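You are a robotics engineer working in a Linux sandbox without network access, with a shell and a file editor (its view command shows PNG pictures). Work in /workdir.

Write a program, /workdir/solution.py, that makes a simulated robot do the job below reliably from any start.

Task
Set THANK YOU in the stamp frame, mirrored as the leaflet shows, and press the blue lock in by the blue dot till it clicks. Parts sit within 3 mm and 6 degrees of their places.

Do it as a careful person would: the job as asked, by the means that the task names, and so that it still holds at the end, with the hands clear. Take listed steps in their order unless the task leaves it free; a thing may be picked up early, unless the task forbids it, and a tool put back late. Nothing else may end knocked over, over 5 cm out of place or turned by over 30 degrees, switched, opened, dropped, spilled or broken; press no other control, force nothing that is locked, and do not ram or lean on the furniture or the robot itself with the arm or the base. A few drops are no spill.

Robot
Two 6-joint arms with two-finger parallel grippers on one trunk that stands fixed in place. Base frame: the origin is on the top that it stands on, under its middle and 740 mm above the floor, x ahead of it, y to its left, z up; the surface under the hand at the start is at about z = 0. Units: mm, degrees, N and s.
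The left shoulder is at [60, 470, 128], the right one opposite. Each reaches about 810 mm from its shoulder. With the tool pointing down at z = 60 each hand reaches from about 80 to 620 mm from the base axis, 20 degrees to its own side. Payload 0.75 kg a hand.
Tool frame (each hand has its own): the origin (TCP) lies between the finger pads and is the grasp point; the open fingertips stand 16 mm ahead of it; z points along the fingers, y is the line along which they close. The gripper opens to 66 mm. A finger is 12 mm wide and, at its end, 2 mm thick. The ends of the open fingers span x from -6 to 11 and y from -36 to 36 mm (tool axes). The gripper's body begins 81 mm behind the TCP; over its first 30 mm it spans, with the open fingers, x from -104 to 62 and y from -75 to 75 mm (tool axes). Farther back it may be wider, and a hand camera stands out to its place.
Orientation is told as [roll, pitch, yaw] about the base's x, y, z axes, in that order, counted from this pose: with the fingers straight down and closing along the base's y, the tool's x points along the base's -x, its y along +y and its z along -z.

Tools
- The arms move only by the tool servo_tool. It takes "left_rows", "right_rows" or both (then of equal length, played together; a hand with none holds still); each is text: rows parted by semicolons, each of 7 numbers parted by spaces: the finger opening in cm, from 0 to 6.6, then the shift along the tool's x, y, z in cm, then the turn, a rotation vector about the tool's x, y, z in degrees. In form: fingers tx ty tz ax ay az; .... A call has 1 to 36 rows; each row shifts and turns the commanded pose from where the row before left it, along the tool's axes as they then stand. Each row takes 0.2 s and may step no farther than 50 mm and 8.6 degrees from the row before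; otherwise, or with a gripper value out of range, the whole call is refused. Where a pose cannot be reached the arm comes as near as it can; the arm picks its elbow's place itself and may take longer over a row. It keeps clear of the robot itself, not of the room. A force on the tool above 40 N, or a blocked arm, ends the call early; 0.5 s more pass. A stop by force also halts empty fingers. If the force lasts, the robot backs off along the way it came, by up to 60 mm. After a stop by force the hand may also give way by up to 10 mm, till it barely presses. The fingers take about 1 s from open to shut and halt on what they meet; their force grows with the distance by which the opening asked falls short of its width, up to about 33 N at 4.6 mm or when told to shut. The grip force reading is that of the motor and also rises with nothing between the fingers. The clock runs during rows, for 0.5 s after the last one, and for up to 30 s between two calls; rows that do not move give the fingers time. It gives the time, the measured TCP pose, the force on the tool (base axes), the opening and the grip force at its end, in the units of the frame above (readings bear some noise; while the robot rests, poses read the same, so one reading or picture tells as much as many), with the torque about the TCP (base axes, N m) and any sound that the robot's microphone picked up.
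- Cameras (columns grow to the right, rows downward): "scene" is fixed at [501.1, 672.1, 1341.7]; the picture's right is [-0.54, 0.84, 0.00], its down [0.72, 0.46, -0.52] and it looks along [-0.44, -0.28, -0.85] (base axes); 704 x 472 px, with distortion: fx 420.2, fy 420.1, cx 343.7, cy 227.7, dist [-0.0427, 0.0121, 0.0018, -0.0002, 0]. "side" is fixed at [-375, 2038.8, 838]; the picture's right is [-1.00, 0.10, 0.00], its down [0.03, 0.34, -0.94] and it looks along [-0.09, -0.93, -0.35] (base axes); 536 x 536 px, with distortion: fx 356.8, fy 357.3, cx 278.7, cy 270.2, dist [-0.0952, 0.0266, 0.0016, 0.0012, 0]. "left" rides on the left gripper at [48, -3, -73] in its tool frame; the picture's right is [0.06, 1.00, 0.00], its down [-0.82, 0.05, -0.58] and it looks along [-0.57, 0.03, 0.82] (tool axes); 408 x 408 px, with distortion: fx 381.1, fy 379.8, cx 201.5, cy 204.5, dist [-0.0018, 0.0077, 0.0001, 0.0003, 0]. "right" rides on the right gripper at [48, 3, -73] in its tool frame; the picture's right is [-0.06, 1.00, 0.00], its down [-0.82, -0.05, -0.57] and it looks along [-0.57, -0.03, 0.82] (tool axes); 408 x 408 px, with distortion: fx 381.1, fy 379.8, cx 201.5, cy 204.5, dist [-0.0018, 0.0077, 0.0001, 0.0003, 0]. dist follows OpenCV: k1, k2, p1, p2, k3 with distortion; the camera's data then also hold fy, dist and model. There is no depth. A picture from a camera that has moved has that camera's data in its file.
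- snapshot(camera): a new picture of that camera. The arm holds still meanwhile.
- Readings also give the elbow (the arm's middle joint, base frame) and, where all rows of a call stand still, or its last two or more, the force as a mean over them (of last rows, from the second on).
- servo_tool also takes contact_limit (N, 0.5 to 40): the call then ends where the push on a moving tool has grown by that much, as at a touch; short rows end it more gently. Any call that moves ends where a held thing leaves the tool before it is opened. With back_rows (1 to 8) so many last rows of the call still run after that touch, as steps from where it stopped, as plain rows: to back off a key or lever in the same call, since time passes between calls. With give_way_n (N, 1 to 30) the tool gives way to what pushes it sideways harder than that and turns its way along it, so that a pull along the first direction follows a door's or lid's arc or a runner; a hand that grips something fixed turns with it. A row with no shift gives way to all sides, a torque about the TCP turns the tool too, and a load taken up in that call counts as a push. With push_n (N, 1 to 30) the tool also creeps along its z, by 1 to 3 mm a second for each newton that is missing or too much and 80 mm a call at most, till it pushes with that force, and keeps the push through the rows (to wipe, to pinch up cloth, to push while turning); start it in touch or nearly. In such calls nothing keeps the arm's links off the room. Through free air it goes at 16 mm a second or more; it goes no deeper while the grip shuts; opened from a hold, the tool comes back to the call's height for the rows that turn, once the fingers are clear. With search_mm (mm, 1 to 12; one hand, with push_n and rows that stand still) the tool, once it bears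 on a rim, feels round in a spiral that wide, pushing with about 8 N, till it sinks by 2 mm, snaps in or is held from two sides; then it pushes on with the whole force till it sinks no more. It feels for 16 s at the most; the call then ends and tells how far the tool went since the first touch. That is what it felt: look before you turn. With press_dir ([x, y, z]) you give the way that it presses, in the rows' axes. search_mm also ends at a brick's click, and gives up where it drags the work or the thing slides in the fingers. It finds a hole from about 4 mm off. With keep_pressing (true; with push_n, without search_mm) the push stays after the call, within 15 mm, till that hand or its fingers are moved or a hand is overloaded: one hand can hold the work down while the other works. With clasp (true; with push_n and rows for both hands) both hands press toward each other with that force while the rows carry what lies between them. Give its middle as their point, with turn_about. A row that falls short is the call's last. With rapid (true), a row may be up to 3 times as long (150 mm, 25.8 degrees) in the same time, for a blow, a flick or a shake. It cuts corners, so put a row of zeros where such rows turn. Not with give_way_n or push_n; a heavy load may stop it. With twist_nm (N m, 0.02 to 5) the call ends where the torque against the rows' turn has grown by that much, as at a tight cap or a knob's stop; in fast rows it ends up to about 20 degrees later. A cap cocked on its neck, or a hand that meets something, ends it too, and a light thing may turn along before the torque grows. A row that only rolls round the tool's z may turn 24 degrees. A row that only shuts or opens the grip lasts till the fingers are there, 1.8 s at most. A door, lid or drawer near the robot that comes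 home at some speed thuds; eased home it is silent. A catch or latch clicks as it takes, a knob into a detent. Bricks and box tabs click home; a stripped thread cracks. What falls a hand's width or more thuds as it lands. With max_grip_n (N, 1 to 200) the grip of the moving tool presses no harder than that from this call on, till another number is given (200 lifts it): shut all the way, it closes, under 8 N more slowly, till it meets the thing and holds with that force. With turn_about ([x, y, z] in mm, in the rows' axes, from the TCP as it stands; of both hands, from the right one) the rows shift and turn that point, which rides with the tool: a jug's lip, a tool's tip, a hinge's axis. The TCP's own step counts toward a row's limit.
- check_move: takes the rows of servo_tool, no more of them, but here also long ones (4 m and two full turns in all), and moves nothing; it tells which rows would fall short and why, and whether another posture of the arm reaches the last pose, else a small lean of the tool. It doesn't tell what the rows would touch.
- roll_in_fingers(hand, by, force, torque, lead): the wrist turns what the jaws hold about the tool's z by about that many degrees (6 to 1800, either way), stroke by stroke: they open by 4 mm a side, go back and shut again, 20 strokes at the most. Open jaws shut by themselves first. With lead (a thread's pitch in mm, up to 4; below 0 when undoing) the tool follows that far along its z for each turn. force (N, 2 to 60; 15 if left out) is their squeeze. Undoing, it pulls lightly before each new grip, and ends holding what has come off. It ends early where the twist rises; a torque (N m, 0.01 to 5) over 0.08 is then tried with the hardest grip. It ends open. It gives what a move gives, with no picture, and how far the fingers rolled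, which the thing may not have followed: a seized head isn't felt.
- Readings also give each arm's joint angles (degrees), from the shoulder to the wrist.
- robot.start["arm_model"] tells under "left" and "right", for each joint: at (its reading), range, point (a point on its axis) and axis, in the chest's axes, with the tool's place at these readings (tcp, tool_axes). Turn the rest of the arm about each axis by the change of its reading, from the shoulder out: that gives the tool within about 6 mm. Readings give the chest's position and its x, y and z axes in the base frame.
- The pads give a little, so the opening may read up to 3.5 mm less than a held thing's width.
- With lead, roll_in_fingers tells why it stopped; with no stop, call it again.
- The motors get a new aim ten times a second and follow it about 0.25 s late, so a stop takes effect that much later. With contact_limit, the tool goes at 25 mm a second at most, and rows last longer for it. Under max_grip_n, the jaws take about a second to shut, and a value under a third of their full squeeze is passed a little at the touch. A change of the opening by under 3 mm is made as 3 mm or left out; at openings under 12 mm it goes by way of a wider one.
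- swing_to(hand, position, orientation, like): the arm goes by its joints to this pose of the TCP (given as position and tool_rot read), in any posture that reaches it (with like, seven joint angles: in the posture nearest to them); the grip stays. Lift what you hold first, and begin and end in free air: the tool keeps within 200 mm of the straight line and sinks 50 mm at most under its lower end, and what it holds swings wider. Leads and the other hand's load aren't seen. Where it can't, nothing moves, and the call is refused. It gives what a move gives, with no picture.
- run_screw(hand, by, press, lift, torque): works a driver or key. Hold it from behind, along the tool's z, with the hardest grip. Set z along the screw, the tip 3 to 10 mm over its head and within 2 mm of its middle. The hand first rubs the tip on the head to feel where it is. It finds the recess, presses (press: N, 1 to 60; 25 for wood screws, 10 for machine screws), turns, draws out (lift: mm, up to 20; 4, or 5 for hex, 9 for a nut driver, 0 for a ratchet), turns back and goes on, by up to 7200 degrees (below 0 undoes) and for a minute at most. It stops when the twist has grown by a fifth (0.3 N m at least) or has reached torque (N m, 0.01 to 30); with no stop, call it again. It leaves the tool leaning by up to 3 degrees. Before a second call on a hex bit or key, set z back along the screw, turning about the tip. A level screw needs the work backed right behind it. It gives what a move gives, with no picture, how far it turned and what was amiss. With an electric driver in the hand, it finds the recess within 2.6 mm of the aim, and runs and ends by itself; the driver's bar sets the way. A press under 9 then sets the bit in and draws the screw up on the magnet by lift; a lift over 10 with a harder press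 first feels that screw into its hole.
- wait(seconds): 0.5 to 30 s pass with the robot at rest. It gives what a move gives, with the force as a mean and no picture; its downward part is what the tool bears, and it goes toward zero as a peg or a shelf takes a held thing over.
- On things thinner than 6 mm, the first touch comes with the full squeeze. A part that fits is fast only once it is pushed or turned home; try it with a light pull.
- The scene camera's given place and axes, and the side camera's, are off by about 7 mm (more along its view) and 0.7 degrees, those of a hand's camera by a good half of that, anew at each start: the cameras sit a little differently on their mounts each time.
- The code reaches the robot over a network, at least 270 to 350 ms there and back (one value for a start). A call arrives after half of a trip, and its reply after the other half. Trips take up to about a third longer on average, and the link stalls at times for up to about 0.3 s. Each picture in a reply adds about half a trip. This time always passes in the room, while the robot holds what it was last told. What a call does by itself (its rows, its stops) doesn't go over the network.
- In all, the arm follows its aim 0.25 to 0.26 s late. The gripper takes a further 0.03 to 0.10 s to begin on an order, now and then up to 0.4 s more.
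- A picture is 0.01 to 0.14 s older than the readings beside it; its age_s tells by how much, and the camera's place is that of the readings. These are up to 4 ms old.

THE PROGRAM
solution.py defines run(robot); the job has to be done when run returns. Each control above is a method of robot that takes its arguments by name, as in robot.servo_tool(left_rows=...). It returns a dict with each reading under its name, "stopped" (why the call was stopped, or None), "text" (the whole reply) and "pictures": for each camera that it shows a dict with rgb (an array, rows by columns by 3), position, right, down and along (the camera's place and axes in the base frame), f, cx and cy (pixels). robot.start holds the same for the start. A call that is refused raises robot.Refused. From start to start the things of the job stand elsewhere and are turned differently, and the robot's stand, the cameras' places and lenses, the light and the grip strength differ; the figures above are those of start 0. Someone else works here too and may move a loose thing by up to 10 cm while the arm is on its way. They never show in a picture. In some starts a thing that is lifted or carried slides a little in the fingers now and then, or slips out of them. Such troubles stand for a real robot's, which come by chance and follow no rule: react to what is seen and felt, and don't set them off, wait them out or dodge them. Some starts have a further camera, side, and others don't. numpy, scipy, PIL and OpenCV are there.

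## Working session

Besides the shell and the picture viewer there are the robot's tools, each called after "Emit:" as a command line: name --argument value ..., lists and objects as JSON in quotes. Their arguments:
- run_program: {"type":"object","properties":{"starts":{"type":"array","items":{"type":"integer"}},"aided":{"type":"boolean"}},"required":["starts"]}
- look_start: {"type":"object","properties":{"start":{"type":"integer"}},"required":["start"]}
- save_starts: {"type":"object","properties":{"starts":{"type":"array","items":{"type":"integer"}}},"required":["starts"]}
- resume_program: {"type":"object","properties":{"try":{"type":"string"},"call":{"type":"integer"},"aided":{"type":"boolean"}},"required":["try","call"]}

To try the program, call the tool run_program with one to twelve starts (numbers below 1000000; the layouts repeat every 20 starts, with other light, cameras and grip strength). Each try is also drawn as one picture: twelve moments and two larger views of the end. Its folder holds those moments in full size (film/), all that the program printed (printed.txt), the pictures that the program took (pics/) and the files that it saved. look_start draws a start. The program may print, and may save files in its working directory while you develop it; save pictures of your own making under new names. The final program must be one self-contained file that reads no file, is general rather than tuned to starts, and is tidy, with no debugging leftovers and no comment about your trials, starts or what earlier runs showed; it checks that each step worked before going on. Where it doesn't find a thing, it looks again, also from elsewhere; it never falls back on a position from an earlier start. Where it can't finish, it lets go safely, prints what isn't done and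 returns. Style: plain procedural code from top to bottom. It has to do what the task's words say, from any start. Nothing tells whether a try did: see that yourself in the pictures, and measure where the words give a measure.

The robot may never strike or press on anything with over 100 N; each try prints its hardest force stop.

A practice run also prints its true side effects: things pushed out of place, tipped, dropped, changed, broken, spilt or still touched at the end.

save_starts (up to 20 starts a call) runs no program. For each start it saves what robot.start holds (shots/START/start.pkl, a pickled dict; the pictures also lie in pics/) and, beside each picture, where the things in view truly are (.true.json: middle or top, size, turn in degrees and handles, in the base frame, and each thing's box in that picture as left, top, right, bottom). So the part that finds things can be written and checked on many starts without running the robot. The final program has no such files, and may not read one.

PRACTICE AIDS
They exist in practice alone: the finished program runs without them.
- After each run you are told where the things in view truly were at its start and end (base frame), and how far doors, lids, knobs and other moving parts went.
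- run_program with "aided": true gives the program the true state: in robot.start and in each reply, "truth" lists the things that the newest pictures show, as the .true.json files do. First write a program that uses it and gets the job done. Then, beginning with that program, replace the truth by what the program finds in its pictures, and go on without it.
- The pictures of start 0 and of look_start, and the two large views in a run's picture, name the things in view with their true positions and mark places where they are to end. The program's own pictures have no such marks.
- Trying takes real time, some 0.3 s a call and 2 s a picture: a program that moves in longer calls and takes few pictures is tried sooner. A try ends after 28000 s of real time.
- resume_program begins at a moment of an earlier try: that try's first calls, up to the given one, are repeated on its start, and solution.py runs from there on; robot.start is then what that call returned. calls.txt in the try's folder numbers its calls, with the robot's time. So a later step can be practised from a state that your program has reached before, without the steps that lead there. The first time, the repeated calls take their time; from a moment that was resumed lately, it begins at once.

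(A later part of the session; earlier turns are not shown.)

```bash
cd /workdir && cat p5.py
```

```text
# ---------------------------------------------------------------- finding the parts

def family(name):
    return 'unread' if name in STROKES else name


def pixels_per_mm(view, point):
    return view.focal.mean() / max((point - view.camera[:3, 3]) @ view.camera[:3, 2], 20)


def table_scale(view):
    return pixels_per_mm(view, backproject(view, view.centre, 20))


def material_maps(world, view):
    """For each family of parts, how much each pixel looks like it. Glare beside a letter block may be part of it."""
    frame = cover(view, [carry(world.frame, CORNERS * FRAME_SIZE)], 3)
    letters = np.where(frame, np.maximum(view.wood, view.pink), view.warm)
    letters = cv2.morphologyEx((letters * view.free).astype(np.float32), cv2.MORPH_CLOSE, disc(1))
    beside = cv2.dilate(cv2.erode(letters, disc(1)), disc(6 * table_scale(view)))
    letters = np.maximum(letters, 0.8 * view.glare * beside * view.free)
    return dict(unread=letters, lock=view.blue, spacer=None)


def ground_height(world, point):
    for pose, size, top in [(world.frame, CHANNEL_SIZE, CHANNEL_FLOOR), (world.frame, FRAME_SIZE, FRAME_TOP),
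                            (world.board, BOARD_SIZE, BOARD_TOP)]:
        if (np.abs(carry(invert(pose), point[None])[0, :2]) < size[:2] / 2).all():
            return top
    return 0.0


def half_height(poses, sizes):
    return (np.abs(poses[..., 2, :3]) * sizes).sum(-1) / 2


def squared_up(pose):
    """The pose turned the least that makes one of its faces level."""
    axis = np.abs(pose[2, :3]).argmax()
    up = pose[:3, axis] * np.sign(pose[2, axis])
    return nudge(pose, np.r_[0, 0, 0, unit(np.cross(up, Z)) * np.arccos(min(up[2], 1))])


def lean(pose):
    return np.arccos(min(np.abs(pose[2, :3]).max(), 1))


def along_ray(view, poses, heights):
    """The poses moved along their lines of sight to given heights."""
    eye, offsets = view.camera[:3, 3], poses[..., :3, 3] - view.camera[:3, 3]
    return make_pose(poses[..., :3, :3], eye + offsets * ((heights - eye[2]) / offsets[..., 2])[..., None])


def uncovered(view, depth, points):
    """Whether the points within a part are in the picture, with nothing before the part."""
    return in_sight(view, depth, points + 8 * unit(view.camera[:3, 3] - points))


def whiteness(view, poses, size):
    """How much the uppermost face of each box is white, and brighter than what lies beyond its four sides."""
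    order = (np.abs(poses[:, 2, :3]).argmax(1)[:, None] + [1, 2, 0]) % 3
    axes = np.take_along_axis(np.swapaxes(poses[:, :3, :3], 1, 2), order[..., None], 1)
    axes = axes * np.where(axes[:, 2:, 2:] < 0, -1, 1)
    rim = np.array([[[a, b, 1] if k else [b, a, 1] for b in (-0.6, 0, 0.6)] for k in (0, 1) for a in (-1, 1)]).reshape(-1, 3)
    inner, outer = [project(view, (rim * size[order][:, None] / 2 + np.trunc(rim) * [out, out, 0]) @ axes + poses[:, None, :3, 3])
                    for out in (-2, 2.5)]
    light = sample(view.light, inner)
    sides = np.sort(ramp((light - sample(view.light, outer)).reshape(-1, 4, 3).mean(2), 0, 0.15), 1)
    return sides[:, 1] * (0.6 + 0.4 * sides[:, 0]) * (sample(view.white, inner) * ramp(light, -0.15, 0.1)).mean(1)


def fit_part(view, name, starts, widths, resting, depth, material, reaches, spacing=4):
    """Fits a part from several starts, and gives the results from the best down."""
    scale = pixels_per_mm(view, starts[0, :3, 3])
    tip = np.where(resting, 0.7, 25) * DEG
    spread = np.column_stack(np.broadcast_arrays(8, 8, np.where(resting, 1.5, 3), tip, tip, 25 * DEG, 0.2 * (name == 'unread')))
    reaches = [max(reach * scale, 1) for reach in reaches]
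    fit = fit_edges(view, part_edges(name, spacing), starts, spread, reaches, depth, material, widths / SIZES[name][0])
    sizes = SIZES[name] * np.column_stack([fit.stretch, np.ones((len(starts), 2))])
    points = carry(fit.poses, INNARDS * sizes[:, None])
    shown = uncovered(view, depth, points)
    if name == 'spacer':
        filled = whiteness(view, fit.poses, SIZES[name])
    else:
        filled = (sample(material, project(view, points)) * shown).sum(1) / (shown.sum(1) + 0.1)
    merits = fit.score * filled * (fit.seen / scale) ** 0.4 * np.where(resting, 1, 0.88) * (np.abs(sizes[:, 0] - 22) < 11)
    return [SimpleNamespace(name=name, pose=fit.poses[k], size=sizes[k], resting=resting[k], merit=merits[k],
                            outline=fit.score[k], score=fit.score[k] * filled[k], shown=shown[k].mean(), match=0, doubts=0)
            for k in np.argsort(-merits)]


def refit(view, guesses, depth, material, reaches=(2, 1.2, 0.7, 0.5, 0.4)):
    starts, widths, resting = map(np.array, zip(*[(guess.pose, guess.size[0], guess.resting) for guess in guesses]))
    return fit_part(view, guesses[0].name, starts, widths, resting, depth, material, reaches)


@functools.cache
def postures():
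    """Ways for a box to lie, on a face or tipped about a level edge, and whether each is on a face."""
    faces = [turn(Z, 0), turn(X, np.pi / 2), turn(Y, np.pi / 2)]
    tipped = [face @ turn(axis, angle * DEG) for face, axis in zip(faces + faces[:1], (X, Y, Z, Y))
              for angle in (-60, -30, 30, 60)]
    tipped = tipped[:4] + tipped[-4:] + [faces[1] @ turn(Z, angle * DEG) for angle in (-60, -30, 30, 60)]
    poses = turn(Z, np.arange(0, 180, 15) * DEG) @ np.array(faces + tipped)[:, None]
    return poses.reshape(-1, 4, 4), np.arange(poses.shape[0] * 12) < 36


def find_box(world, view, name, pixel, depth, material):
    """The boxes that fit best around a pixel, in whatever way they lie."""
    poses, resting = postures()
    spot = backproject(view, pixel, 20)
    grounds = {ground_height(world, spot + offset) for offset in grid([-14, 0, 14], [-14, 0, 14], [0])}
    starts = []
    for ground, width in itertools.product(sorted(grounds), (18, 24) if name == 'unread' else SIZES[name][:1]):
        heights = ground + half_height(poses, np.r_[width, SIZES[name][1:]])
        chosen = resting | (ground == min(grounds) and width != 18)
        starts.append((along_ray(view, shift(spot) @ poses, heights)[chosen], np.full(chosen.sum(), width), resting[chosen]))
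    rough = fit_part(view, name, *map(np.concatenate, zip(*starts)), depth, material, (5, 4, 2.5, 1.5, 1), spacing=9)
    best = [guess for guess in rough if guess.resting][:14] + [guess for guess in rough if not guess.resting][:12]
    fits = refit(view, [settled(world, view, guess) for guess in best], depth, material)
    return sorted(fits, key=lambda fit: -fit.merit * (1 if fit.resting or len(grounds) > 1 else 0.85))


def settled(world, view, guess):
    """The guess put down on the ground, and on a face if it nearly is."""
    resting = guess.resting or lean(guess.pose) < 6 * DEG
    pose = squared_up(guess.pose) if resting else guess.pose
    corners = carry(pose, CORNERS * guess.size)
    if resting:
        height = ground_height(world, pose[:3, 3]) + half_height(pose, guess.size)
    else:
        height = pose[2, 3] + max(ground_height(world, corner) - corner[2] for corner in corners[np.argsort(corners[:, 2])[:2]])
    return SimpleNamespace(**{**vars(guess), 'pose': along_ray(view, pose, height), 'resting': resting})


@functools.cache
def letter_patterns():
    """Points on a face, in parts of its size, and each letter's ink there."""
    points = grid(*[np.linspace(-0.44, 0.44, 20)] * 2)
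    inks = np.array([sample(cv2.GaussianBlur(ink_picture(letter) * 1.0, (0, 0), 7), (points * SIZES[letter][:2] * 8 + 128)[None])[0]
                     for letter in STROKES])
    return points, unit(inks - inks.mean(1, keepdims=True))


def face_matches(view, surface, size, depth, least_facing=0.25):
    """How well a face of a box matches each letter. None if it isn't in view."""
    points, inks = letter_patterns()
    spots = carry(surface, np.column_stack([points * size[:2], np.full(len(points), 0.8)]))
    if unit(view.camera[:3, 3] - surface[:3, 3]) @ surface[:3, 2] < least_facing or in_sight(view, depth, spots[None]).mean() < 0.85:
        return None
    dark = -sample(view.light, project(view, spots)[None])[0]
    return dict(zip(STROKES, inks @ unit(dark - dark.mean()) * (dark.std() > 0.12)))


def read_letter(view, box, depth):
    """The likeliest letters on the box's faces, each with the pose that it would give the part."""
    faces = [turn(Z, 0), turn(X, np.pi)] + [turn(axis, side * np.pi / 2) for axis in (X, Y) for side in (-1, 1)]
    readings = []
    for face, quarter in itertools.product(faces, range(4)):
        facing = face @ turn(Z, quarter * np.pi / 2)
        size = np.abs(box.size @ facing[:3, :3])
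        surface = box.pose @ facing @ shift(Z * size[2] / 2)
        readings += [(match - 0.005 * np.abs(size - SIZES[letter]).sum(), letter, surface)
                     for letter, match in (face_matches(view, surface, size, depth) or {}).items()]
    readings = sorted(readings, key=lambda reading: -reading[0])[:4]
    return [SimpleNamespace(name=letter, size=SIZES[letter], pose=surface @ shift(-Z * SIZES[letter][2] / 2),
                            resting=box.resting, match=match) for match, letter, surface in readings if match > 0.35]


def letter_match(view, part, depth):
    return max([guess.match for guess in read_letter(view, part, depth)
                if guess.name == part.name and guess.pose[:3, 1] @ part.pose[:3, 1] > 0.9], default=0)


def identify(world, view, boxes, depth, material):
    """The letter that one of the boxes shows, fitted by its strokes, or None."""
    guesses = sorted([guess for box in boxes for guess in read_letter(view, box, depth)], key=lambda guess: -guess.match)
    best = None
    for name in list(dict.fromkeys(guess.name for guess in guesses))[:3]:
        fit = refit(view, [settled(world, view, guess) for guess in guesses if guess.name == name][:6], depth, material)[0]
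        fit.match = letter_match(view, fit, depth)
        if fit.match > 0.7 and (best is None or fit.match * fit.score > best.match * best.score):
            best = fit
    return best


def find_part(world, view, name, pixel, depth, material):
    """The part around a pixel: a letter if one can be read, and else the box that fits best."""
    boxes = find_box(world, view, name, pixel, depth, material)
    return name == 'unread' and identify(world, view, boxes[:6], depth, material) or boxes[0]


def follow(world, view, thing, depth, material):
    """What the picture shows where a thing was: the thing again, another, or None.
    In the hand's shadow a thing loses its colour, so a clear outline will do. A letter that is turned away keeps its name."""
    near = [SimpleNamespace(**{**vars(thing), 'pose': shift(offset) @ thing.pose, 'resting': resting})
            for offset in np.vstack([0 * X, 3 * X, -3 * X, 3 * Y, -3 * Y]) for resting in {thing.resting, True}]
    same = refit(view, [settled(world, view, guess) for guess in near], depth, material, (3, 2, 1.2, 0.7, 0.5, 0.4))[0]
    same.match = letter_match(view, same, depth) if thing.name in STROKES else 0
    same.score = max(same.score, same.outline - 0.2)
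    if same.match > 0.8 and same.score > 0.5:
        return same
    found = find_part(world, view, family(thing.name), project(view, thing.pose[:3, 3]), depth, material)
    turned_away = unit(view.camera[:3, 3] - same.pose[:3, 3]) @ same.pose[:3, 2] < 0.5
    loyalty = 1.5 if turned_away and same.name != found.name == 'unread' else 1.2
    return max([part for part in (same, found) if convincing(world, part)], default=None,
               key=lambda part: part.merit * (loyalty if part is same else 1) * (1.6 if part.match > 0.7 else 1))


def plain_top_shows(world, view, name):
    """Whether the picture has the colour of the spacer or the lock where its top would be in the line."""
    colour = view.blue if name == 'lock' else view.white * ramp(view.light, -0.8, -0.5)
    top = carry(world.frame @ slot(name), grid([-0.3, -0.15, 0], [-0.3, 0, 0.3], [0.5]) * SIZES[name])
    return sample(colour, project(view, top)[None]).mean() > 0.6


def follow_into_line(world, view, thing, depth, material):
    """Counts a part as set once a picture shows it at its place, and gives back one that is still loose.
    It shows few edges there, so it gets three looks."""
    if thing.name in STROKES:
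        near = [SimpleNamespace(**{**vars(thing), 'pose': squared_up(thing.pose) @ shift(X * along), 'resting': True})
                for along in (0, -3, 3)]
        same = refit(view, near, depth, material)[0]
        shows = letter_match(view, same, depth) > 0.72 - 0.1 * thing.doubts
    else:
        same, shows = thing, plain_top_shows(world, view, thing.name)
        same.pose = nearest_turn(world.frame @ slot(thing.name), box_turns(), thing.pose)
    if not shows:
        thing.doubts += 1
        return thing if thing.doubts < 3 else None
    if is_next(world, same) and in_line(world, same) and same.name != 'lock':
        world.count += 1
        return None
    return same


def line_shows(world, view, name, depth):
    """Whether the picture shows a letter at its place in the line. None if that place isn't in view."""
    matches = face_matches(view, world.frame @ slot(name) @ shift(Z * SIZES[name][2] / 2), SIZES[name], depth, 0.6)
    return None if matches is None else matches[name] > 0.35


def check_line(world, view, depth):
    """The fingers work beside the last parts of the line. If three pictures running show something else in a
    letter's place, it and those behind it count as loose again."""
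    for name in [name for name in LINE[:world.count][-2:] if name in STROKES]:
        shows = line_shows(world, view, name, depth)
        if shows is not None:
            world.doubts[name] = 0 if shows else world.doubts.get(name, 0) + 1
            if name == LINE[world.count - 1]:
                world.line_seen = world.doubts[name] == 0
        if world.doubts.get(name) == 3:
            world.things += [SimpleNamespace(name=loose, pose=world.frame @ slot(loose), size=SIZES[loose], resting=True,
                                             score=0.5, shown=0.5, match=0, doubts=0)
                             for loose in LINE[LINE.index(name):world.count]]
            world.count, world.doubts, world.line_seen = LINE.index(name), {}, False
            return


def intrudes(part, boxes):
    points = carry(part.pose, INNARDS * part.size)
    return any(box_distance(points, *box).min() < -2 for box in boxes)


def convincing(world, part):
    """Whether a fit is good, near the board, and not in the place of something solid."""
    return (part.score > (0.2 if part.match > 0.78 else 0.38) and part.shown > 0.5
            and box_distance(part.pose[:3, 3], world.board, BOARD_SIZE) < world.scope
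            and not intrudes(part, frame_boxes(world) + line_boxes(world)))


def sight_leaflet(world, view, depth):
    """Fits the line on which the leaflet stands."""
    edges = np.array(edge_line(-200 * X, 200 * X, 8, (-Y, -Y), -Z))
    offsets = np.arange(-24, 25, 6)
    starts = shift(offsets[:, None] * world.board[:3, 1]) @ world.leaflet
    paper = view.white * ramp(view.light, -0.2, 0.1)
    fit = fit_edges(view, edges, starts, np.r_[8, 0, 0, 0, 0, 1 * DEG, 0], [6, 4, 2, 1.3, 1.3], depth, paper)
    best = (fit.score - 0.004 * np.abs(offsets)).argmax()
    if fit.score[best] > 0.45 and fit.seen[best] > 120:
        world.leaflet = fit.poses[best]


def find_shift(view, edges, steps, spread, depth, material):
    """Fits edges that are given in the view's own axes, from some steps away. The farther a fit lies, the more of
    the edges it has to show. Gives the pose, its score and the pixels seen."""
    fit = fit_edges(view, edges, nudge(np.eye(4), steps), spread, [7, 5, 3, 2, 1.5, 1.5], depth, material)
    moved = length(fit.poses[:, :3, 3])
    scores = fit.score * np.minimum(fit.seen / (0.7 * fit.seen.max() + 1), 1) - 0.15 * ramp(moved, 1, 9)
    scores *= moved < 3.5 + (fit.score * fit.seen / 45) ** 2
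    best = scores.argmax()
    return fit.poses[best], scores[best], fit.seen[best]


def line_edges(world):
    """The edges of the frame and of the letters set in it, in the frame's axes."""
    edges = [frame_edges()]
    for name in set(LINE[:world.count]) & set(STROKES):
        ink = part_edges(name, 3)[part_edges(name, 3)[:, 5, 0] == 1]
        ink[:, 0] += slot(name)[:3, 3]
        edges.append(ink)
    return np.vstack(edges)


def follow_frame(world, view, depth):
    """Follows the frame, for the board may slide: across the channel by its long edges, and along it by its ends,
    its dot and the letters in it. False if it isn't seen."""
    dark = np.maximum(view.warm, view.grey) * ramp(view.light, 0, -0.3)
    edges = line_edges(world)
    lengthwise = np.abs(unit(edges[:, 1])[:, 0])
    long_edges, cross_edges = edges[(lengthwise > 0.99) & (edges[:, 5, 0] == 0)], edges[lengthwise < 0.8]
    spread = np.r_[0, 2.5, 1, 0.15 * DEG, 0.15 * DEG, 1 * DEG, 0]
    for places, headings in [([-3, 0, 3], [0]), (range(-24, 25, 6), [-4, 0, 4])]:
        steps = grid([0], places, [0], [0], [0], np.array(headings) * DEG)
        across, score, seen = find_shift(seen_from(view, world.frame), long_edges, steps, spread, depth, dark)
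        if score > 0.27 and seen > 180:
            break
    else:
        return False
    pose, steps = world.frame @ across, grid(range(-21, 22, 3), *[[0]] * 5)
    along, score, seen = find_shift(seen_from(view, pose), cross_edges, steps, np.r_[2.5, [0] * 6], depth, dark)
    if score > 0.3 and seen > 40:
        pose = pose @ along
    world.frame = shift(pose[:3, 3]) @ turn(Z, np.arctan2(pose[1, 0], pose[0, 0]))
    seated = world.frame @ turn(Z, world.frame_turn) @ shift([0, 75, BOARD_TOP / 2 - pose[2, 3]])
    if length((seated - world.board)[:3, 3]) > 10:
        world.board = seated
    return True


def measure_grip(world, view):
    """Fits the held part between the fingers, in the tool's axes: where it was, unless it has plainly slid.
    A picture tells little about its tilt, so a turn has to be plainer than a shift."""
    arm, part = view.arm, view.arm.held
    material = material_maps(world, view)[family(part.name)]
    depth = depth_map(view, [(world.frame, FRAME_SIZE)] + part_boxes(world))
    local = seen_from(view, view.tool)
    edges, stretch = part_edges(part.name, 2), part.size[0] / SIZES[part.name][0]
    first, best = arm.grip, 0.2
    for places, tilts, give, tip, margin in [([0], [0], 1, 0.1, 0), (range(-6, 7, 3), [0], 2, 0.1, 0.06),
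                                             (range(-3, 4, 3), range(-12, 13, 6), 2, 3, 0.2),
                                             (range(-8, 13, 4), range(-48, 49, 12), 2.5, 6, 0.35)]:
        if best + margin > 0.92:
            break
        starts = nudge(first, grid(places, [0], places, [0], np.array(tilts) * DEG, [0]))
        spread = np.r_[give, 0.5, give, 0.5 * DEG, tip * DEG, 0.5 * DEG, 0]
        fit = fit_edges(local, edges, starts, spread, [9, 6, 4, 3, 2, 2], depth, material, np.full(len(starts), stretch))
        scores = fit.score * np.minimum(fit.seen / (0.7 * np.median(fit.seen) + 1), 1)
        scores -= 0.06 * ramp(length((fit.poses - first)[:, :3, 3]), 5, 10)
        if scores.max() > best + margin:
            arm.grip, best = fit.poses[scores.argmax()], scores.max()
    return best


def seed_maps(world, view, materials):
    """Where each family of parts may be: its colour, but not on the leaflet, the towel's stripes or the dark frame."""
    scale = table_scale(view)
    small, large = [np.ones((2 * round(size * scale) + 1,) * 2, np.uint8) for size in (2, 20)]
    sheet = carry(world.leaflet, grid(np.linspace(-0.5, 0.5, 9), [0], np.linspace(0, 1, 9)) * LEAFLET_SIZE)
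    allowed = view.free & ~cover(view, [sheet], 2)
    towel = cv2.morphologyEx(cv2.morphologyEx(view.yellow.astype(np.uint8), cv2.MORPH_OPEN, small), cv2.MORPH_CLOSE, large)
    light = np.where(allowed, view.light, -3).astype(np.float32)
    pale = view.white * ramp(light - cv2.morphologyEx(light, cv2.MORPH_OPEN, large), 0.08, 0.22) * (light > 0.03) * (towel == 0)
    lit = np.where(cover(view, [carry(world.frame, CORNERS * FRAME_SIZE)], 3), ramp(view.light, -0.6, -0.35), 1)
    letters = materials['unread'] * lit * np.maximum(view.vivid, view.glare)
    return dict(unread=letters * allowed, lock=materials['lock'] * allowed, spacer=pale)


def with_top(world, part):
    """The pose of the spacer or the lock, whose tops bear no mark. One that lies as the hand left it keeps its top.
    Else the lock's is taken to be where it last was, and the spacer's to be up, or outward if it fell off the board."""
    if part.name in world.last_held:
        pose = nearest_turn(part.pose, box_turns(), world.last_held[part.name])
        if length(difference(pose, world.last_held[part.name])[3:]) < 40 * DEG:
            return pose
    if part.name == 'lock':
        return nearest_turn(part.pose, box_turns(), world.last_seen.get('lock', part.pose))
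    place = carry(invert(world.board), part.pose[None, :3, 3])[0, :2]
    outward = world.board[:3, :2] @ unit(place - place.clip(-BOARD_SIZE[:2] / 2, BOARD_SIZE[:2] / 2))
    poses = part.pose @ box_turns()
    return poses[(poses[:, :3, 2] @ (Z + 0.8 * outward + 0.05 * part.pose[:3, 2])).argmax()]


def keep(world, part):
    """Lists a loose part in place of those that it overlaps. A letter is known in one place only."""
    def overlaps(pose, size):
        return min(box_distance(pose[:3, 3], part.pose, part.size), box_distance(part.pose[:3, 3], pose, size)) < 2

    if any(overlaps(*box) for box in line_boxes(world)):
        return
    world.things = [thing for thing in world.things if not overlaps(thing.pose, thing.size)]
    if part.name in STROKES:
        for twin in [part] if part.name in LINE[:world.count] else [thing for thing in world.things if thing.name == part.name]:
            twin.name = 'unread'
    if part.name in ('spacer', 'lock'):
        part.pose = with_top(world, part)
    world.things.append(part)
    world.last_seen[part.name] = part.pose


def observe(world, view):
    """Brings the frame's place and the list of loose things up to date with a picture."""
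    load = [] if view.arm.held is None else [(view.tool @ view.arm.grip, view.arm.held.size)]
    if follow_frame(world, view, depth_map(view, part_boxes(world) + load)):
        check_line(world, view, depth_map(view, part_boxes(world) + load))
    materials = material_maps(world, view)
    backdrop = depth_map(view, [(world.frame, FRAME_SIZE), (world.board, BOARD_SIZE)] + load)

    def depth_without(skip):
        return np.minimum(backdrop, depth_map(view, part_boxes(world, skip)))

    for thing in sorted(world.things, key=lambda thing: length(thing.pose[:3, 3] - view.camera[:3, 3])):
        points = carry(thing.pose, INNARDS * thing.size)[None]
        if uncovered(view, backdrop, points).mean() > 0.7 and any(thing is other for other in world.things):
            depth = depth_without(thing)
            if uncovered(view, depth, points).mean() > min(thing.shown, 0.85):
                world.things = [other for other in world.things if other is not thing]
                follower = follow_into_line if in_line(world, thing) else follow
                part = follower(world, view, thing, depth, materials[family(thing.name)])
                if part is not None:
                    keep(world, part)
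    sight_leaflet(world, view, depth_without(None))
    scale = table_scale(view)
    for name, seeds in seed_maps(world, view, materials).items():
        for _ in range(8):
            seeds = seeds * ~cover(view, [carry(pose, CORNERS * size) for pose, size in part_boxes(world) + load], 2 * scale)
            fill = cv2.GaussianBlur(seeds.astype(np.float32), (0, 0), 6 * scale, borderType=cv2.BORDER_CONSTANT)
            _, most, _, pixel = cv2.minMaxLoc(fill)
            if most < (0.35 if name == 'spacer' else 0.55):
                break
            part = find_part(world, view, name, np.array(pixel, float), depth_without(None), materials[name])
            if convincing(world, part) and not intrudes(part, part_boxes(world) + load):
                keep(world, part)
            seeds = cv2.circle(seeds.astype(np.float32), pixel, round(13 * scale), 0, -1)
```

```bash
cd /workdir && cat p6.py p7.py
```

```text
# ---------------------------------------------------------------- planning

def symmetries(name):
    """The turns that leave a part fit for its place. The lock doesn't catch when it is upside down."""
    return box_turns()[:2 if name in ('H', 'N', 'O', 'spacer', 'lock') else 1]


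def is_next(world, thing):
    return thing.name == LINE[world.count]


def in_line(world, thing):
    """Whether a part looks to be in the channel about at its place. The parts that follow push it home."""
    if thing.name not in LINE:
        return False
    turns = symmetries(thing.name) if thing.name in STROKES else box_turns()
    step = difference(nearest_turn(invert(world.frame) @ thing.pose, turns, np.eye(4)), slot(thing.name))
    return (np.abs(step[:3]) < [4, 4, 5]).all() and length(step[3:]) < 8 * DEG


def shortfall(gap, least, ample):
    """A cost that grows as a gap falls from ample to the least allowed."""
    return np.where(gap < least, np.inf, 3 * ramp(gap, ample, least) ** 2)


def rate(arm, tools, hovers, opening, boxes):
    """The cost of tool poses and the poses above them: strain, slant, and want of room for the hand."""
    costs = strain(joints_for(arm, tools)) + 0.5 * strain(joints_for(arm, hovers)) + 1.5 * (1 + tools[:, 2, 2])
    for points, least, ample in [(finger_points(opening), 0, 7), (body_points(), 5, 20)]:
        possible = np.isfinite(costs)
        costs[possible] += shortfall(clearance(tools[possible], points, boxes), least, ample)
    return costs


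def staying_bonus(arm, hovers):
    """Favours the plan that the hand is already following."""
    steps = difference(hovers, whereabouts(arm))
    return 1.0 * ramp(length(steps[:, 3:]), 20 * DEG, 6 * DEG) * ramp(length(steps[:, :2]), 90, 10)


def raised(poses, sizes):
    """The shift that lifts parts at these poses above all the others."""
    return shift(Z * (PARTS_TOP + 10 + half_height(poses, sizes) - poses[..., 2, 3])[..., None])


def turns_left(name, poses):
    """How many quarter turns it takes to stand parts at these poses up. An unread part should lie."""
    if name == 'unread':
        return 1 + 0.5 * np.abs(poses[..., 2, 2])
    return np.arccos(np.clip((poses[..., None, :, :] @ symmetries(name))[..., 2, 2].max(-1), -1, 1)) / (np.pi / 2)


def slot_plans(world, arm, part, grips, opening):
    """For each grip, the cost of setting the part straight into the frame, and the turn that it goes in with.
    The shut fingers should not meet the line before the part does, and the camera should see the part's side."""
    costs = np.full((len(grips), len(symmetries(part.name))), np.inf)
    if is_next(world, part):
        place = world.frame @ slot(part.name)
        tools = place @ invert(grips[:, None] @ symmetries(part.name))
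        upright = (tools[..., 2, 2] < -np.cos(24 * DEG)) & (np.abs(tools[..., :3, 1] @ place[:3, 1]) > 0.95)
        if upright.any():
            tools = tools[upright]
            hovers = raised(place, part.size) @ shift(-ENTRY_GAP * place[:3, 0]) @ tools
            gaps = clearance(shift(2 * Z) @ tools, finger_outline(), line_boxes(world))
            eyes = (invert(place) @ tools @ camera_mount(arm))[:, :3, 3]
            costs[upright] = (rate(arm, tools, hovers, opening, obstacles(world, part))
                              + shortfall(gaps, -1 if part.name == 'lock' else -4, 3)
                              + 2 * ramp(np.abs(eyes[:, 0]) - part.size[0] / 2, 28, 8))
            if arm.held is not None:
                costs[upright] -= staying_bonus(arm, hovers)
    return costs.min(1), symmetries(part.name)[costs.argmin(1)]


def stances(part):
    """The six ways for a part to stand on the board, and what each costs in further handling."""
    faces = np.array([turn(Z, 0), turn(X, np.pi)] + [turn(axis, side * np.pi / 2) for axis in (X, Y) for side in (-1, 1)])
    return shift(Z * (BOARD_TOP + half_height(faces, part.size))[:, None]) @ faces, 6 + 12 * turns_left(part.name, faces)


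def stance_costs(part, grips, opening):
    """What each stance would cost with each grip on an empty board."""
    poses, further = stances(part)
    tools = poses @ invert(grips)[:, None]
    costs = further + 1.5 * (1 + tools[..., 2, 2])
    for points, least, ample in [(finger_points(opening)[:8], 0, 7), (box_corners(HAND_BOXES), 5, 20)]:
        costs += shortfall((tools[..., 2, :3] @ points.T).min(-1) + tools[..., 2, 3] - BOARD_TOP, least, ample)
    return costs


def open_spots(world, part):
    """Spots on the board to put a part down on, with costs that favour room and easy reach."""
    spots = carry(world.board, grid(np.arange(-240, 241, 20), np.arange(-110, 111, 20), [-BOARD_TOP / 2]))
    boxes = part_boxes(world, part) + [(world.frame, FRAME_SIZE)]
    room = np.min([box_distance(spots + 22 * Z, pose, size) for pose, size in boxes], 0)
    reach = strain(joints_for(world.arms[0], shift(spots + 60 * Z) @ turn(Z, -np.pi / 3) @ TOOL_DOWN))
    costs = 0.5 * shortfall(room, 28, 55) + ramp(room, 100, 30) + np.minimum(reach, 3) + world.whim[:len(spots)]
    chosen = []
    for k in np.argsort(costs)[:max(np.isfinite(costs).sum(), 1)]:
        if len(chosen) < 24 and all(length(spots[k] - spots[other]) > 35 for other in chosen):
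            chosen.append(k)
    return spots[chosen], costs[chosen]


def onward_costs(world, part, places):
    """What it would cost to take a part up again from places of one stance: from above if it is upright, and
    else slanting in on its printing face, with the camera below or above the fingers."""
    alike = symmetries(part.name)
    places = places @ alike[(places[0] @ alike)[:, 2, 2].argmax()]
    rise = places[0, 2, 2]
    sides = places[:, :3, 2 if abs(rise) < 0.5 else 0]
    spots = shift(places[:, :3, 3] + 2 * Z) @ turn(Z, np.arctan2(sides[:, 1], sides[:, 0]))
    costs = []
    for slant, roll in [(54, np.pi), (36, 0)]:
        tools = spots @ turn(Y, slant * DEG * (rise < 0.5)) @ turn(Z, roll) @ TOOL_DOWN @ shift(-FINGERTIP)
        costs.append(rate(world.arms[0], tools, tools @ shift(-60 * Z), 28 + 2 * FINGER_ROOM, obstacles(world, part)))
    return np.minimum(np.min(costs, 0), 10)


def board_plan(world, arm, part, grip, opening, spots):
    """The cheapest way to stand a held part on the board: its cost and the part's pose, or None."""
    poses, further = stances(part)
    bare, least, best = stance_costs(part, grip[None], opening)[0], np.inf, None
    for stance in np.argsort(bare):
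        if bare[stance] >= least + 1:
            break
        places = (shift(spots[0])[:, None] @ turn(Z, np.arange(0, 360, 20) * DEG) @ poses[stance]).reshape(-1, 4, 4)
        tools = places @ invert(grip)
        hovers = raised(places, part.size) @ tools
        costs = further[stance] + np.repeat(spots[1], 18) + world.whim[:len(places)]
        costs += rate(arm, tools, hovers, opening, obstacles(world, part))
        if np.isfinite(costs).any():
            costs[np.isfinite(costs)] += 0.7 * onward_costs(world, part, places[np.isfinite(costs)])
        if arm.held is not None:
            costs -= staying_bonus(arm, hovers)
        if costs.min() < least:
            least, best = costs.min(), places[costs.argmin()]
    return least, best


def grips_across(part, axis):
    """Grips that close along one of the part's axes, as its poses in the tool's axes, by orientation
    and by the fingertips' place on it. Also what each costs for a poor hold."""
    across = [turn(Z, np.pi / 2), turn(Z, 0), turn(X, np.pi / 2)][axis]
    turns = (turn(Y, np.arange(0, 360, 7.5) * DEG) @ np.array([across, turn(X, np.pi) @ across])[:, None]).reshape(-1, 4, 4)
    turns = turns[(part.pose @ invert(turns))[:, 2, 2] < -np.cos(58 * DEG)]
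    offsets = grid([-8, -5, -2.5, 0, 2.5, 5, 8], [0], np.arange(-8, 11, 2))
    grips = shift(FINGERTIP + offsets) @ turns[:, None]
    pad = carry(invert(grips), FINGERTIP + grid([-3.5, 0, 3.5], [0], [-1, -4, -7, -10]))
    bite = ramp((part.size / 2 - np.abs(pad)).min(-1), -1.5, 2.5).mean(-1)
    return grips, shortfall(bite, 0.45, 1) + 0.003 * (offsets ** 2).sum(1)


def best_grasp(world, part, room):
    """The arm and grasp that bring a part toward its place at the least cost, or None. The open fingers have
    so much room on each side of it, and when shut they must not pinch a neighbour too. What failed counts against."""
    options = []
    for arm, axis in itertools.product(world.arms, range(3)):
        opening = part.size[axis] + 2 * room
        grips, costs = grips_across(part, axis)
        good = np.isfinite(costs)
        if not good.any():
            continue
        tools = part.pose @ invert(grips[good])
        back = np.maximum((PARTS_TOP + 12 - carry(tools, FINGERTIP[None])[:, 0, 2]) / -tools[:, 2, 2], 40)
        hovers = tools @ shift(-Z * back[:, None])
        costs[good] += rate(arm, tools, hovers, opening, obstacles(world, part)) - staying_bonus(arm, hovers)
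        costs[good] += 1.5 * shortfall(clearance(tools, finger_outline(), part_boxes(world, part)), 2, 9)
        for failed in world.failed_grasps:
            step = difference(tools, failed)
            costs[good] += 1.5 * ramp(length(step[:, 3:]), 40 * DEG, 10 * DEG) * (length(step[:, :3]) < 30)
        hover_poses, direct, staged = np.zeros_like(grips), np.full(costs.shape, np.inf), np.full(costs.shape, np.inf)
        hover_poses[good], good = hovers, np.isfinite(costs)
        if good.any():
            direct[good] = slot_plans(world, arm, part, grips[good], opening)[0]
            staged[good] = stance_costs(part, grips[good], opening).min(1)
        for row, k in enumerate((costs + np.minimum(direct, staged)).argmin(1)):
            options.append(SimpleNamespace(arm=arm, grip=grips[row, k], hover=hover_poses[row, k], opening=opening,
                                           cost=costs[row, k], direct=direct[row, k], staged=staged[row, k]))
    options.sort(key=lambda option: option.cost + min(option.direct, option.staged))
    best, least, spots = None, np.inf, open_spots(world, part)
    for rank, option in enumerate(options):
        if option.cost + min(option.direct, option.staged) >= least - 0.1 * rank:
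            break
        if option.staged < option.direct:
            option.staged = board_plan(world, option.arm, part, option.grip, option.opening, spots)[0]
        if option.cost + min(option.direct, option.staged) < least:
            best, least = option, option.cost + min(option.direct, option.staged)
    return best


# ---------------------------------------------------------------- handling

def successor(world, thing):
    """What the list now holds in a thing's place, or None."""
    same = [other for other in world.things if family(other.name) == family(thing.name)
            and length(other.pose[:3, 3] - thing.pose[:3, 3]) < 18]
    return min(same, key=lambda other: length(other.pose[:3, 3] - thing.pose[:3, 3]), default=None)


def any_steep_way(world):
    return np.r_[world.random.uniform(-0.5, 0.5, 2), 1]


def look_again(world, spot):
    """Looks closely at a spot, from a new direction each time."""
    view = look_at(world, world.arms, spot, 170, direction=any_steep_way(world))
    if view is not None:
        observe(world, view)


def withdraw(world, arm):
    rise(world, arm, -whereabouts(arm)[:3, 2])


def let_go(world, arm, place=None):
    """Opens the fingers, lists the part at its place or where the hand left it, draws back and looks."""
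    part, width = arm.held, arm.held.size[closing_axis(arm.grip)]
    part.pose, part.shown, part.doubts = whereabouts(arm) @ arm.grip if place is None else place, 0.5, 0
    if holding(arm):
        keep(world, part)
    arm.held, world.line_seen = None, False
    set_fingers(world, arm, width + 2 * FINGER_ROOM)
    withdraw(world, arm)
    observe(world, look(world, arm))


def weigh_width(arm):
    """What the fingers' opening tells: the give of the pads, an unread block's width, or which side of the lock they hold."""
    part, axis = arm.held, closing_axis(arm.grip)
    width = arm.width + np.median(arm.gives or [PAD_GIVE])
    if part.name == 'unread' and axis == 0 and 12 < width < 32:
        part.size = np.r_[width, part.size[1:]]
    elif part.name == 'lock' and axis > 0 and (width > 28.5) != (axis == 2):
        arm.grip = arm.grip @ turn(X, np.pi / 2)
    elif part.name in STROKES and abs(width - part.size[axis]) < 1.2:
        arm.gives.append(part.size[axis] - arm.width)
    return abs(width - part.size[axis]) < 3.5 or (part.name == 'unread' and 12 < width < 36)


def close_on(world, part, grasp):
    """Goes the last of the way, shuts the fingers and lifts, away from the line if the part stood at its end.
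    False if they hold nothing of the part's width."""
    arm, axis = grasp.arm, closing_axis(grasp.grip)
    if not place_tool(world, arm, part.pose @ invert(grasp.grip), (2, 2, 2.5)):
        withdraw(world, arm)
        observe(world, look(world, arm))
        return False
    grip = invert(whereabouts(arm)) @ part.pose
    set_fingers(world, arm, 0)
    closing = grip[:3, axis] * np.sign(grip[1, axis])
    arm.held, arm.grip = part, nudge(grip, np.r_[-grip[1, 3] * Y, np.cross(closing, Y)])
    world.things = [thing for thing in world.things if thing is not part]
    if not weigh_width(arm):
        let_go(world, arm)
        return False
    rise(world, arm, Z - 0.12 * world.frame[:3, 0] * in_line(world, part))
    return True


def pick_up(world, part):
    """Closes in on a part, looking at each stage, and plans anew after the first look or if it has moved.
    Gives the arm that holds it, or None."""
    name, planned_for = part.name, part.pose
    for stage in range(7):
        moved = difference(part.pose, planned_for)
        if stage < 2 or length(moved[:3]) > 4 or length(moved[3:]) > 8 * DEG:
            grasp, planned_for = best_grasp(world, part, FINGER_ROOM) or best_grasp(world, part, FINGER_ROOM / 2), part.pose
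        if grasp is None:
            look_again(world, part.pose[:3, 3])
            return None
        arm, tool = grasp.arm, part.pose @ invert(grasp.grip)
        step = difference(invert(tool) @ whereabouts(arm), np.eye(4))
        short = FINGERTIP[2] + 5 - carry(grasp.grip, CORNERS * part.size)[:, 2].min()
        lined_up = stage > 0 and length(step[3:]) < 16 * DEG and length(step[:2]) < 18 and step[2] > -150
        if lined_up and step[2] > -short - 10 and length(step[3:]) < 9 * DEG and length(step[:2]) < 6:
            if close_on(world, part, grasp):
                return arm
            break
        arm.opening = grasp.opening
        if lined_up:
            glide(world, arm, tool @ shift(-short * Z))
        else:
            for any_arm in world.arms:
                withdraw(world, any_arm)
            travel(world, arm, grasp.hover)
        observe(world, look(world, arm))
        part = successor(world, part)
        if part is None or part.name != name:
            break
    world.failed_grasps.append(tool)
    return None


def check_load(world, arm):
    """Looks at the held part and at what lies below it. None if the part is gone."""
    view = look(world, arm)
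    if not holding(arm):
        return None
    measure_grip(world, view)
    observe(world, view)
    return view


def put_down(world, arm, place):
    """Lowers the held part until it stands on the board."""
    glide(world, arm, shift(8 * Z) @ place @ invert(arm.grip))
    for _ in range(3):
        glide(world, arm, shift(-2 * Z) @ place @ invert(arm.grip), pace=4)
        if (whereabouts(arm) @ arm.grip)[2, 3] < place[2, 3] + 2:
            break
        place = shift(-1.5 * Z) @ place


def tool_at(world, arm, along, above, tip=0.0):
    """The tool's pose that holds its part so far along the channel from its place and so far above it,
    tipped back from the line about its foot."""
    foot = shift(arm.held.size * [0.5, 0, -0.5])
    return world.frame @ shift([along, 0, above]) @ slot(arm.held.name) @ foot @ turn(Y, -tip) @ invert(arm.grip @ foot)


def line_up(world, arm):
    """Holds the part just above the channel and short of the line, and corrects its place until one picture of
    part and frame shows it right. False if the part is gone, has tipped in the fingers, or is no longer the next."""
    for _ in range(3):
        place_tool(world, arm, tool_at(world, arm, -ENTRY_GAP, ENTRY_HEIGHT), (2, 0.8, 2.5))
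        view = check_load(world, arm)
        if view is None or not is_next(world, arm.held):
            return False
        step = difference(invert(world.frame) @ view.tool @ arm.grip, slot(arm.held.name))
        if length(step[3:]) > 12 * DEG:
            return False
        if abs(step[1]) < 1 and length(step[3:]) < 2.5 * DEG and -2 < step[0] + ENTRY_GAP < 3.5:
            break
    return True


def set_in_channel(world, arm):
    """Lowers the held part into the channel and slides it up to the line. The lock has no room for that:
    its foot goes up to the line first, and down along its end. False if the part doesn't go in."""
    is_lock = arm.held.name == 'lock'
    for attempt in range(3):
        if not line_up(world, arm):
            return False
        if is_lock:
            place_tool(world, arm, tool_at(world, arm, 0.5 + attempt, ENTRY_HEIGHT - 1, 3 * DEG), (1.2, 0.8, 2.5))
            glide(world, arm, tool_at(world, arm, 1.5 + attempt, 3, 2 * DEG), pace=3)
        else:
            glide(world, arm, tool_at(world, arm, -ENTRY_GAP, 3), pace=3)
        if difference(whereabouts(arm), tool_at(world, arm, 0, 0))[2] < 10:
            if not is_lock:
                glide(world, arm, tool_at(world, arm, 2, 1), pace=3)
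            return True
        glide(world, arm, shift(8 * Z - 4 * is_lock * world.frame[:3, 0]) @ whereabouts(arm))
    return False


def press_lock(world, lock):
    """Presses on the lock with shut fingertips. The arm is soft: the deeper it aims, the harder it presses.
    A lock that doesn't click is upside down, and is listed so."""
    top = world.frame @ slot('lock') @ shift([-2, 0, lock.size[2] / 2])
    tools = top @ turn(Z, np.arange(4) * np.pi / 2) @ TOOL_DOWN @ shift(-FINGERTIP)
    hovers = shift(32 * Z) @ tools
    costs = [rate(arm, tools, hovers, 0, obstacles(world, lock)) - staying_bonus(arm, hovers) for arm in world.arms]
    index, best = np.unravel_index(np.argmin(costs), np.shape(costs))
    arm, tool = world.arms[index], invert(world.frame) @ tools[best]
    arm.opening = WIDE_OPEN
    travel(world, arm, hovers[best])
    view = look(world, arm)
    observe(world, view)
    if not (successor(world, lock) is lock and world.line_seen and plain_top_shows(world, view, 'lock')):
        return
    set_fingers(world, arm, 0)
    for depth in (12, 15):
        if not world.clicked and place_tool(world, arm, shift(10 * Z) @ world.frame @ tool, (1.5, 1.5, 2.5)):
            glide(world, arm, shift(-depth * Z) @ world.frame @ tool, pace=3)
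    if not world.clicked:
        lock.pose = world.last_seen['lock'] = world.last_held['lock'] = lock.pose @ turn(X, np.pi)
    glide(world, arm, hovers[best])
    set_fingers(world, arm, WIDE_OPEN)


def as_it_hangs(arm, spots):
    """The held part's pose at the nearest spot, unturned, with it or the hand just touching the board."""
    here = whereabouts(arm)
    spot = spots[length(spots - here[:3, 3]).argmin()]
    drop = carry(here, hand_points(arm))[:, 2].min() - BOARD_TOP - 2
    return shift([*(spot - here[:3, 3])[:2], -drop]) @ here @ arm.grip


def deliver(world, arm):
    """Takes the held part into the frame if the grip allows it, and else to the board, turned toward upright."""
    part, to_frame, refused = arm.held, True, False
    opening = part.size[closing_axis(arm.grip)] + 2 * FINGER_ROOM
    for stages_left in reversed(range(8)):
        if check_load(world, arm) is None:
            break
        spots = open_spots(world, part)
        cost, place = board_plan(world, arm, part, arm.grip, opening, spots)
        direct, symmetry = slot_plans(world, arm, part, arm.grip[None], opening)
        to_frame = to_frame and not refused and stages_left > 0 and direct[0] < cost + 2
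        if to_frame:
            arm.grip = arm.grip @ symmetry[0]
            place = world.frame @ shift(-ENTRY_GAP * X) @ slot(part.name)
        elif place is None:
            place = as_it_hangs(arm, spots[0])
        hover = raised(place, part.size) @ place @ invert(arm.grip)
        step = difference(hover, whereabouts(arm))
        if length(step[:3]) > 30 or length(step[3:]) > 15 * DEG:
            travel(world, arm, hover)
            if stages_left:
                continue
        if not to_frame:
            put_down(world, arm, place)
            break
        if set_in_channel(world, arm):
            let_go(world, arm, world.frame @ slot(part.name))
            return
        refused = True
        rise(world, arm)
    let_go(world, arm)
    if refused:
        look_again(world, (world.frame @ slot(part.name))[:3, 3])
```

```bash
cd /workdir && cat p9.py; cat ed.py; cat rep.py | head -60
```

```text
# ---------------------------------------------------------------- the job

def tries_at(world, thing):
    """How often the robot has gone for something in this place, with no use for it, since the line last grew."""
    return sum(count == world.count and length(thing.pose[:3, 3] - place) < 25 for count, place in world.tried)


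def known(world, name):
    """The likeliest of the listed things with this name, or None."""
    named = [thing for thing in world.things if thing.name == name and (tries_at(world, thing) < 4 or in_line(world, thing))]
    return max(named, key=lambda thing: thing.score + in_line(world, thing) - 0.2 * tries_at(world, thing), default=None)


def survey(world):
    """Looks the board and its surroundings over, row by row."""
    spots = grid(np.linspace(290, -290, 5), [-135, 0, 125], [10]).reshape(5, 3, 3)
    spots[1::2] = spots[1::2, ::-1]
    for spot in carry(world.board, spots.reshape(-1, 3)):
        view = look_at(world, [world.arms[int(spot[1] < 0)]], spot, 290)
        if view is not None:
            learn_grey(world, view)
            observe(world, view)


def search(world, name, scatter):
    """Looks for a part from new places, beginning where it was last seen, until it or a new unread block turns up.
    If neither does, things farther from the board count from then on."""
    unread = sum(thing.name == 'unread' for thing in world.things)
    start = world.last_seen.get(name, world.board)[:3, 3]
    spots = carry(world.board, grid(np.linspace(-420, 420, 7), [-260, -135, 0, 125], [10]))
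    spots[:, :2] += world.random.normal(0, scatter, (len(spots), 2))
    for spot in [start * [1, 1, 0], *spots[np.argsort(length(spots - start))]]:
        view = look_at(world, world.arms, spot, 290)
        if view is not None:
            observe(world, view)
        if known(world, name) or (name in STROKES and sum(thing.name == 'unread' for thing in world.things) > unread):
            return
    world.scope = 300


def examine(world, thing):
    """Looks at an unread block from above, and then at each of its sides. Gives it back if it is still unread."""
    axes = [axis * np.sign(axis[2] + 0.01) for axis in thing.pose[:3, [2, 1, 0]].T if abs(axis[2]) < 0.9]
    for direction in [Z] + [Z + 1.2 * side * unit(axis * [1, 1, 0]) for axis in axes[:2] for side in (1, -1)]:
        view = look_at(world, world.arms, thing.pose[:3, 3], 170, direction=direction, leeway=12 * DEG)
        if view is not None:
            observe(world, view)
        thing = successor(world, thing)
        if thing is None or thing.name != 'unread':
            return None
    return thing


def move_part(world, part):
    world.whim = world.random.uniform(0, 0.3, 500)
    place, arm = part.pose[:3, 3], pick_up(world, part)
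    if arm is None or not is_next(world, part):
        world.tried.append((world.count, place))
    if arm is not None:
        deliver(world, arm)
    for arm in world.arms:
        withdraw(world, arm)


def strays(world):
    """The loose things that lie in or on the frame, from the blue dot's end on."""
    things = [thing for thing in world.things if box_distance(thing.pose[:3, 3], world.frame, FRAME_SIZE + [0, 0, 80]) < 0]
    return sorted(things, key=lambda thing: thing.pose[:3, 3] @ world.frame[:3, 0])


def work_on(world, name, attempt):
    """Takes the next step toward setting a part."""
    part = known(world, name)
    unread = [thing for thing in world.things if thing.name == 'unread' and tries_at(world, thing) < 4]
    in_the_way = [thing for thing in strays(world) if tries_at(world, thing) < 3]
    if part is not None and in_line(world, part) and turns_left(name, part.pose) < 0.5:
        if name == 'lock' and world.line_seen:
            press_lock(world, part)
        else:
            look_again(world, part.pose[:3, 3])
    elif in_the_way:
        move_part(world, in_the_way[0])
    elif part is not None:
        move_part(world, part)
    elif name in STROKES and unread:
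        block = min(unread, key=lambda thing: abs(thing.size[0] - SIZES[name][0]) + 10 * tries_at(world, thing))
        world.tried.append((world.count, block.pose[:3, 3]))
        block = examine(world, block)
        if block is not None:
            move_part(world, block)
    else:
        search(world, name, min(8 * attempt, 40))
        world.tried = []


def proofread(world):
    """The set letters that none of several pictures shows in their places."""
    unseen = [name for name in LINE[:world.count] if name in STROKES]
    for _ in range(6):
        if not unseen:
            break
        middle = world.frame @ slot(unseen[len(unseen) // 2])
        view = look_at(world, world.arms, middle[:3, 3], 230, direction=any_steep_way(world))
        if view is not None:
            depth = depth_map(view, part_boxes(world))
            follow_frame(world, view, depth)
            unseen = [name for name in unseen if not line_shows(world, view, name, depth)]
    return unseen


def make_world(robot):
    arms = [SimpleNamespace(hand=hand, calibration=np.zeros(16), skew=np.zeros(6), opening=WIDE_OPEN, rows=np.inf,
                            held=None, grip=None, gives=[], grey=np.zeros(3), greys=[]) for hand in SIDE]
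    world = SimpleNamespace(robot=robot, arms=arms, things=[], last_seen={}, last_held={}, tried=[], failed_grasps=[],
                            frame=None, board=None, leaflet=None, count=0, doubts={}, line_seen=False, clicked=False,
                            scope=170, random=np.random.default_rng(0))
    note_reply(world, robot.start)
    for arm in arms:
        arm.command = arm.joints
    return world


def do_job(world):
    """Gives what is left undone, or None."""
    if not (find_frame(world) and calibrate(world)):
        return 'the stamp frame was not found, so nothing is set'
    world.leaflet = world.board @ shift([0, 180, -BOARD_TOP / 2]) @ turn(X, -LEAFLET_LEAN)
    survey(world)
    attempts = dict.fromkeys(LINE, 0)
    while not world.clicked and attempts[LINE[world.count]] < 24:
        name = LINE[world.count]
        work_on(world, name, attempts[name])
        attempts[name] += 1
    missing = proofread(world) + LINE[world.count:-1] + ([] if world.clicked else ['lock'])
    return 'not in place: ' + ', '.join(missing) if missing else None


def run(robot):
    world = make_world(robot)
    swing(world, world.arms[1], PARKED)
    undone = do_job(world)
    for arm in world.arms:
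        move_joints(world, arm, PARKED)
    print('Not done: ' + undone if undone else 'THANK YOU is set and the lock has clicked.')
def sub(f,a,b,n=1):
    s=open(f).read(); assert s.count(a)>=1,(f,a); open(f,'w').write(s.replace(a,b) if n==0 else s.replace(a,b,n))
def cut(f,a,b,new):
    s=open(f).read();i=s.index(a);j=s.index(b,i+1) if b else len(s);open(f,'w').write(s[:i]+new+s[j:])
# rep.py RUN call... : re-run perception on logged pictures from the saved states and draw the result
from dlib import *
def state(run,i):
    d=sorted(glob.glob('runs/'+run+'*'))[-1]
    if d not in CACHE: CACHE[d]=pickle.load(open(d+'/states.pkl','rb')),calls(run)[1]
    S,L=CACHE[d];w=pickle.loads(S[i-1]);w.last_seen={k:p if p.ndim==2 else shift(p) for k,p in w.last_seen.items()};w.tried=[t for t in w.tried if isinstance(t,tuple)];w.failed_grasps=getattr(w,'failed_grasps',[]);w.last_held=getattr(w,'last_held',{});w.scope=float(__import__('os').environ.get('SCOPE',getattr(w,'scope',170)));[setattr(a,'rows',getattr(a,'rows',0)) for a in w.arms];r=L[i-1][2];h,p=shot(r);arm=w.arms[h=='right'];v=make_view(arm,p,arm.width);read_colours(v);v.rgb=p['rgb'];return w,v,r
CACHE={}
def picture(w,v,i,k=1):
    im=cv2.resize(v.rgb[...,::-1],None,fx=k,fy=k,interpolation=cv2.INTER_CUBIC)
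    for t in w.things:
        if (t.pose[:3,3]-v.camera[:3,3])@v.camera[:3,2]>30:
            draw(im,v,t,dict(unread=(0,0,255),spacer=(255,0,255)).get(t.name,(0,255,0)),k);cv2.putText(im,'%.2f'%t.score,tuple((project(v,t.pose[:3,3])*k).astype(int).tolist()),0,.45,(255,255,255),1)
    if v.arm.held is not None: draw(im,v,SimpleNamespace(name=v.arm.held.name,size=v.arm.held.size,pose=v.tool@v.arm.grip),(255,255,0),k)
    e=frame_edges()[:,0];e=carry(w.frame,e[e[:,2]>12]);e=e[(e-v.camera[:3,3])@v.camera[:3,2]>30]
    for p in project(v,e)*k: cv2.circle(im,(int(p[0]*16),int(p[1]*16)),16,(0,255,255),-1,cv2.LINE_AA,4)
    cv2.putText(im,str(i),(4,24),0,.9,(0,255,0),2);return im
def rerun(w,v):
    arm=v.arm
    if arm.held is not None and holding(arm): measure_grip(w,v)
    observe(w,v)
if __name__=='__main__':
    o=[];ids=[]
    for a in sys.argv[2:]:
        if '-' in a: lo,hi=map(int,a.split('-'));ids+=[i+1 for i,l in enumerate(calls(sys.argv[1])[1]) if l[0]=='snapshot' and lo<=i+1<=hi]
        else: ids.append(int(a))
    for i in ids:
        w,v,r=state(sys.argv[1],i);rerun(w,v);o.append(picture(w,v,i))
    montage(o,4,'v/a.png',1)
```

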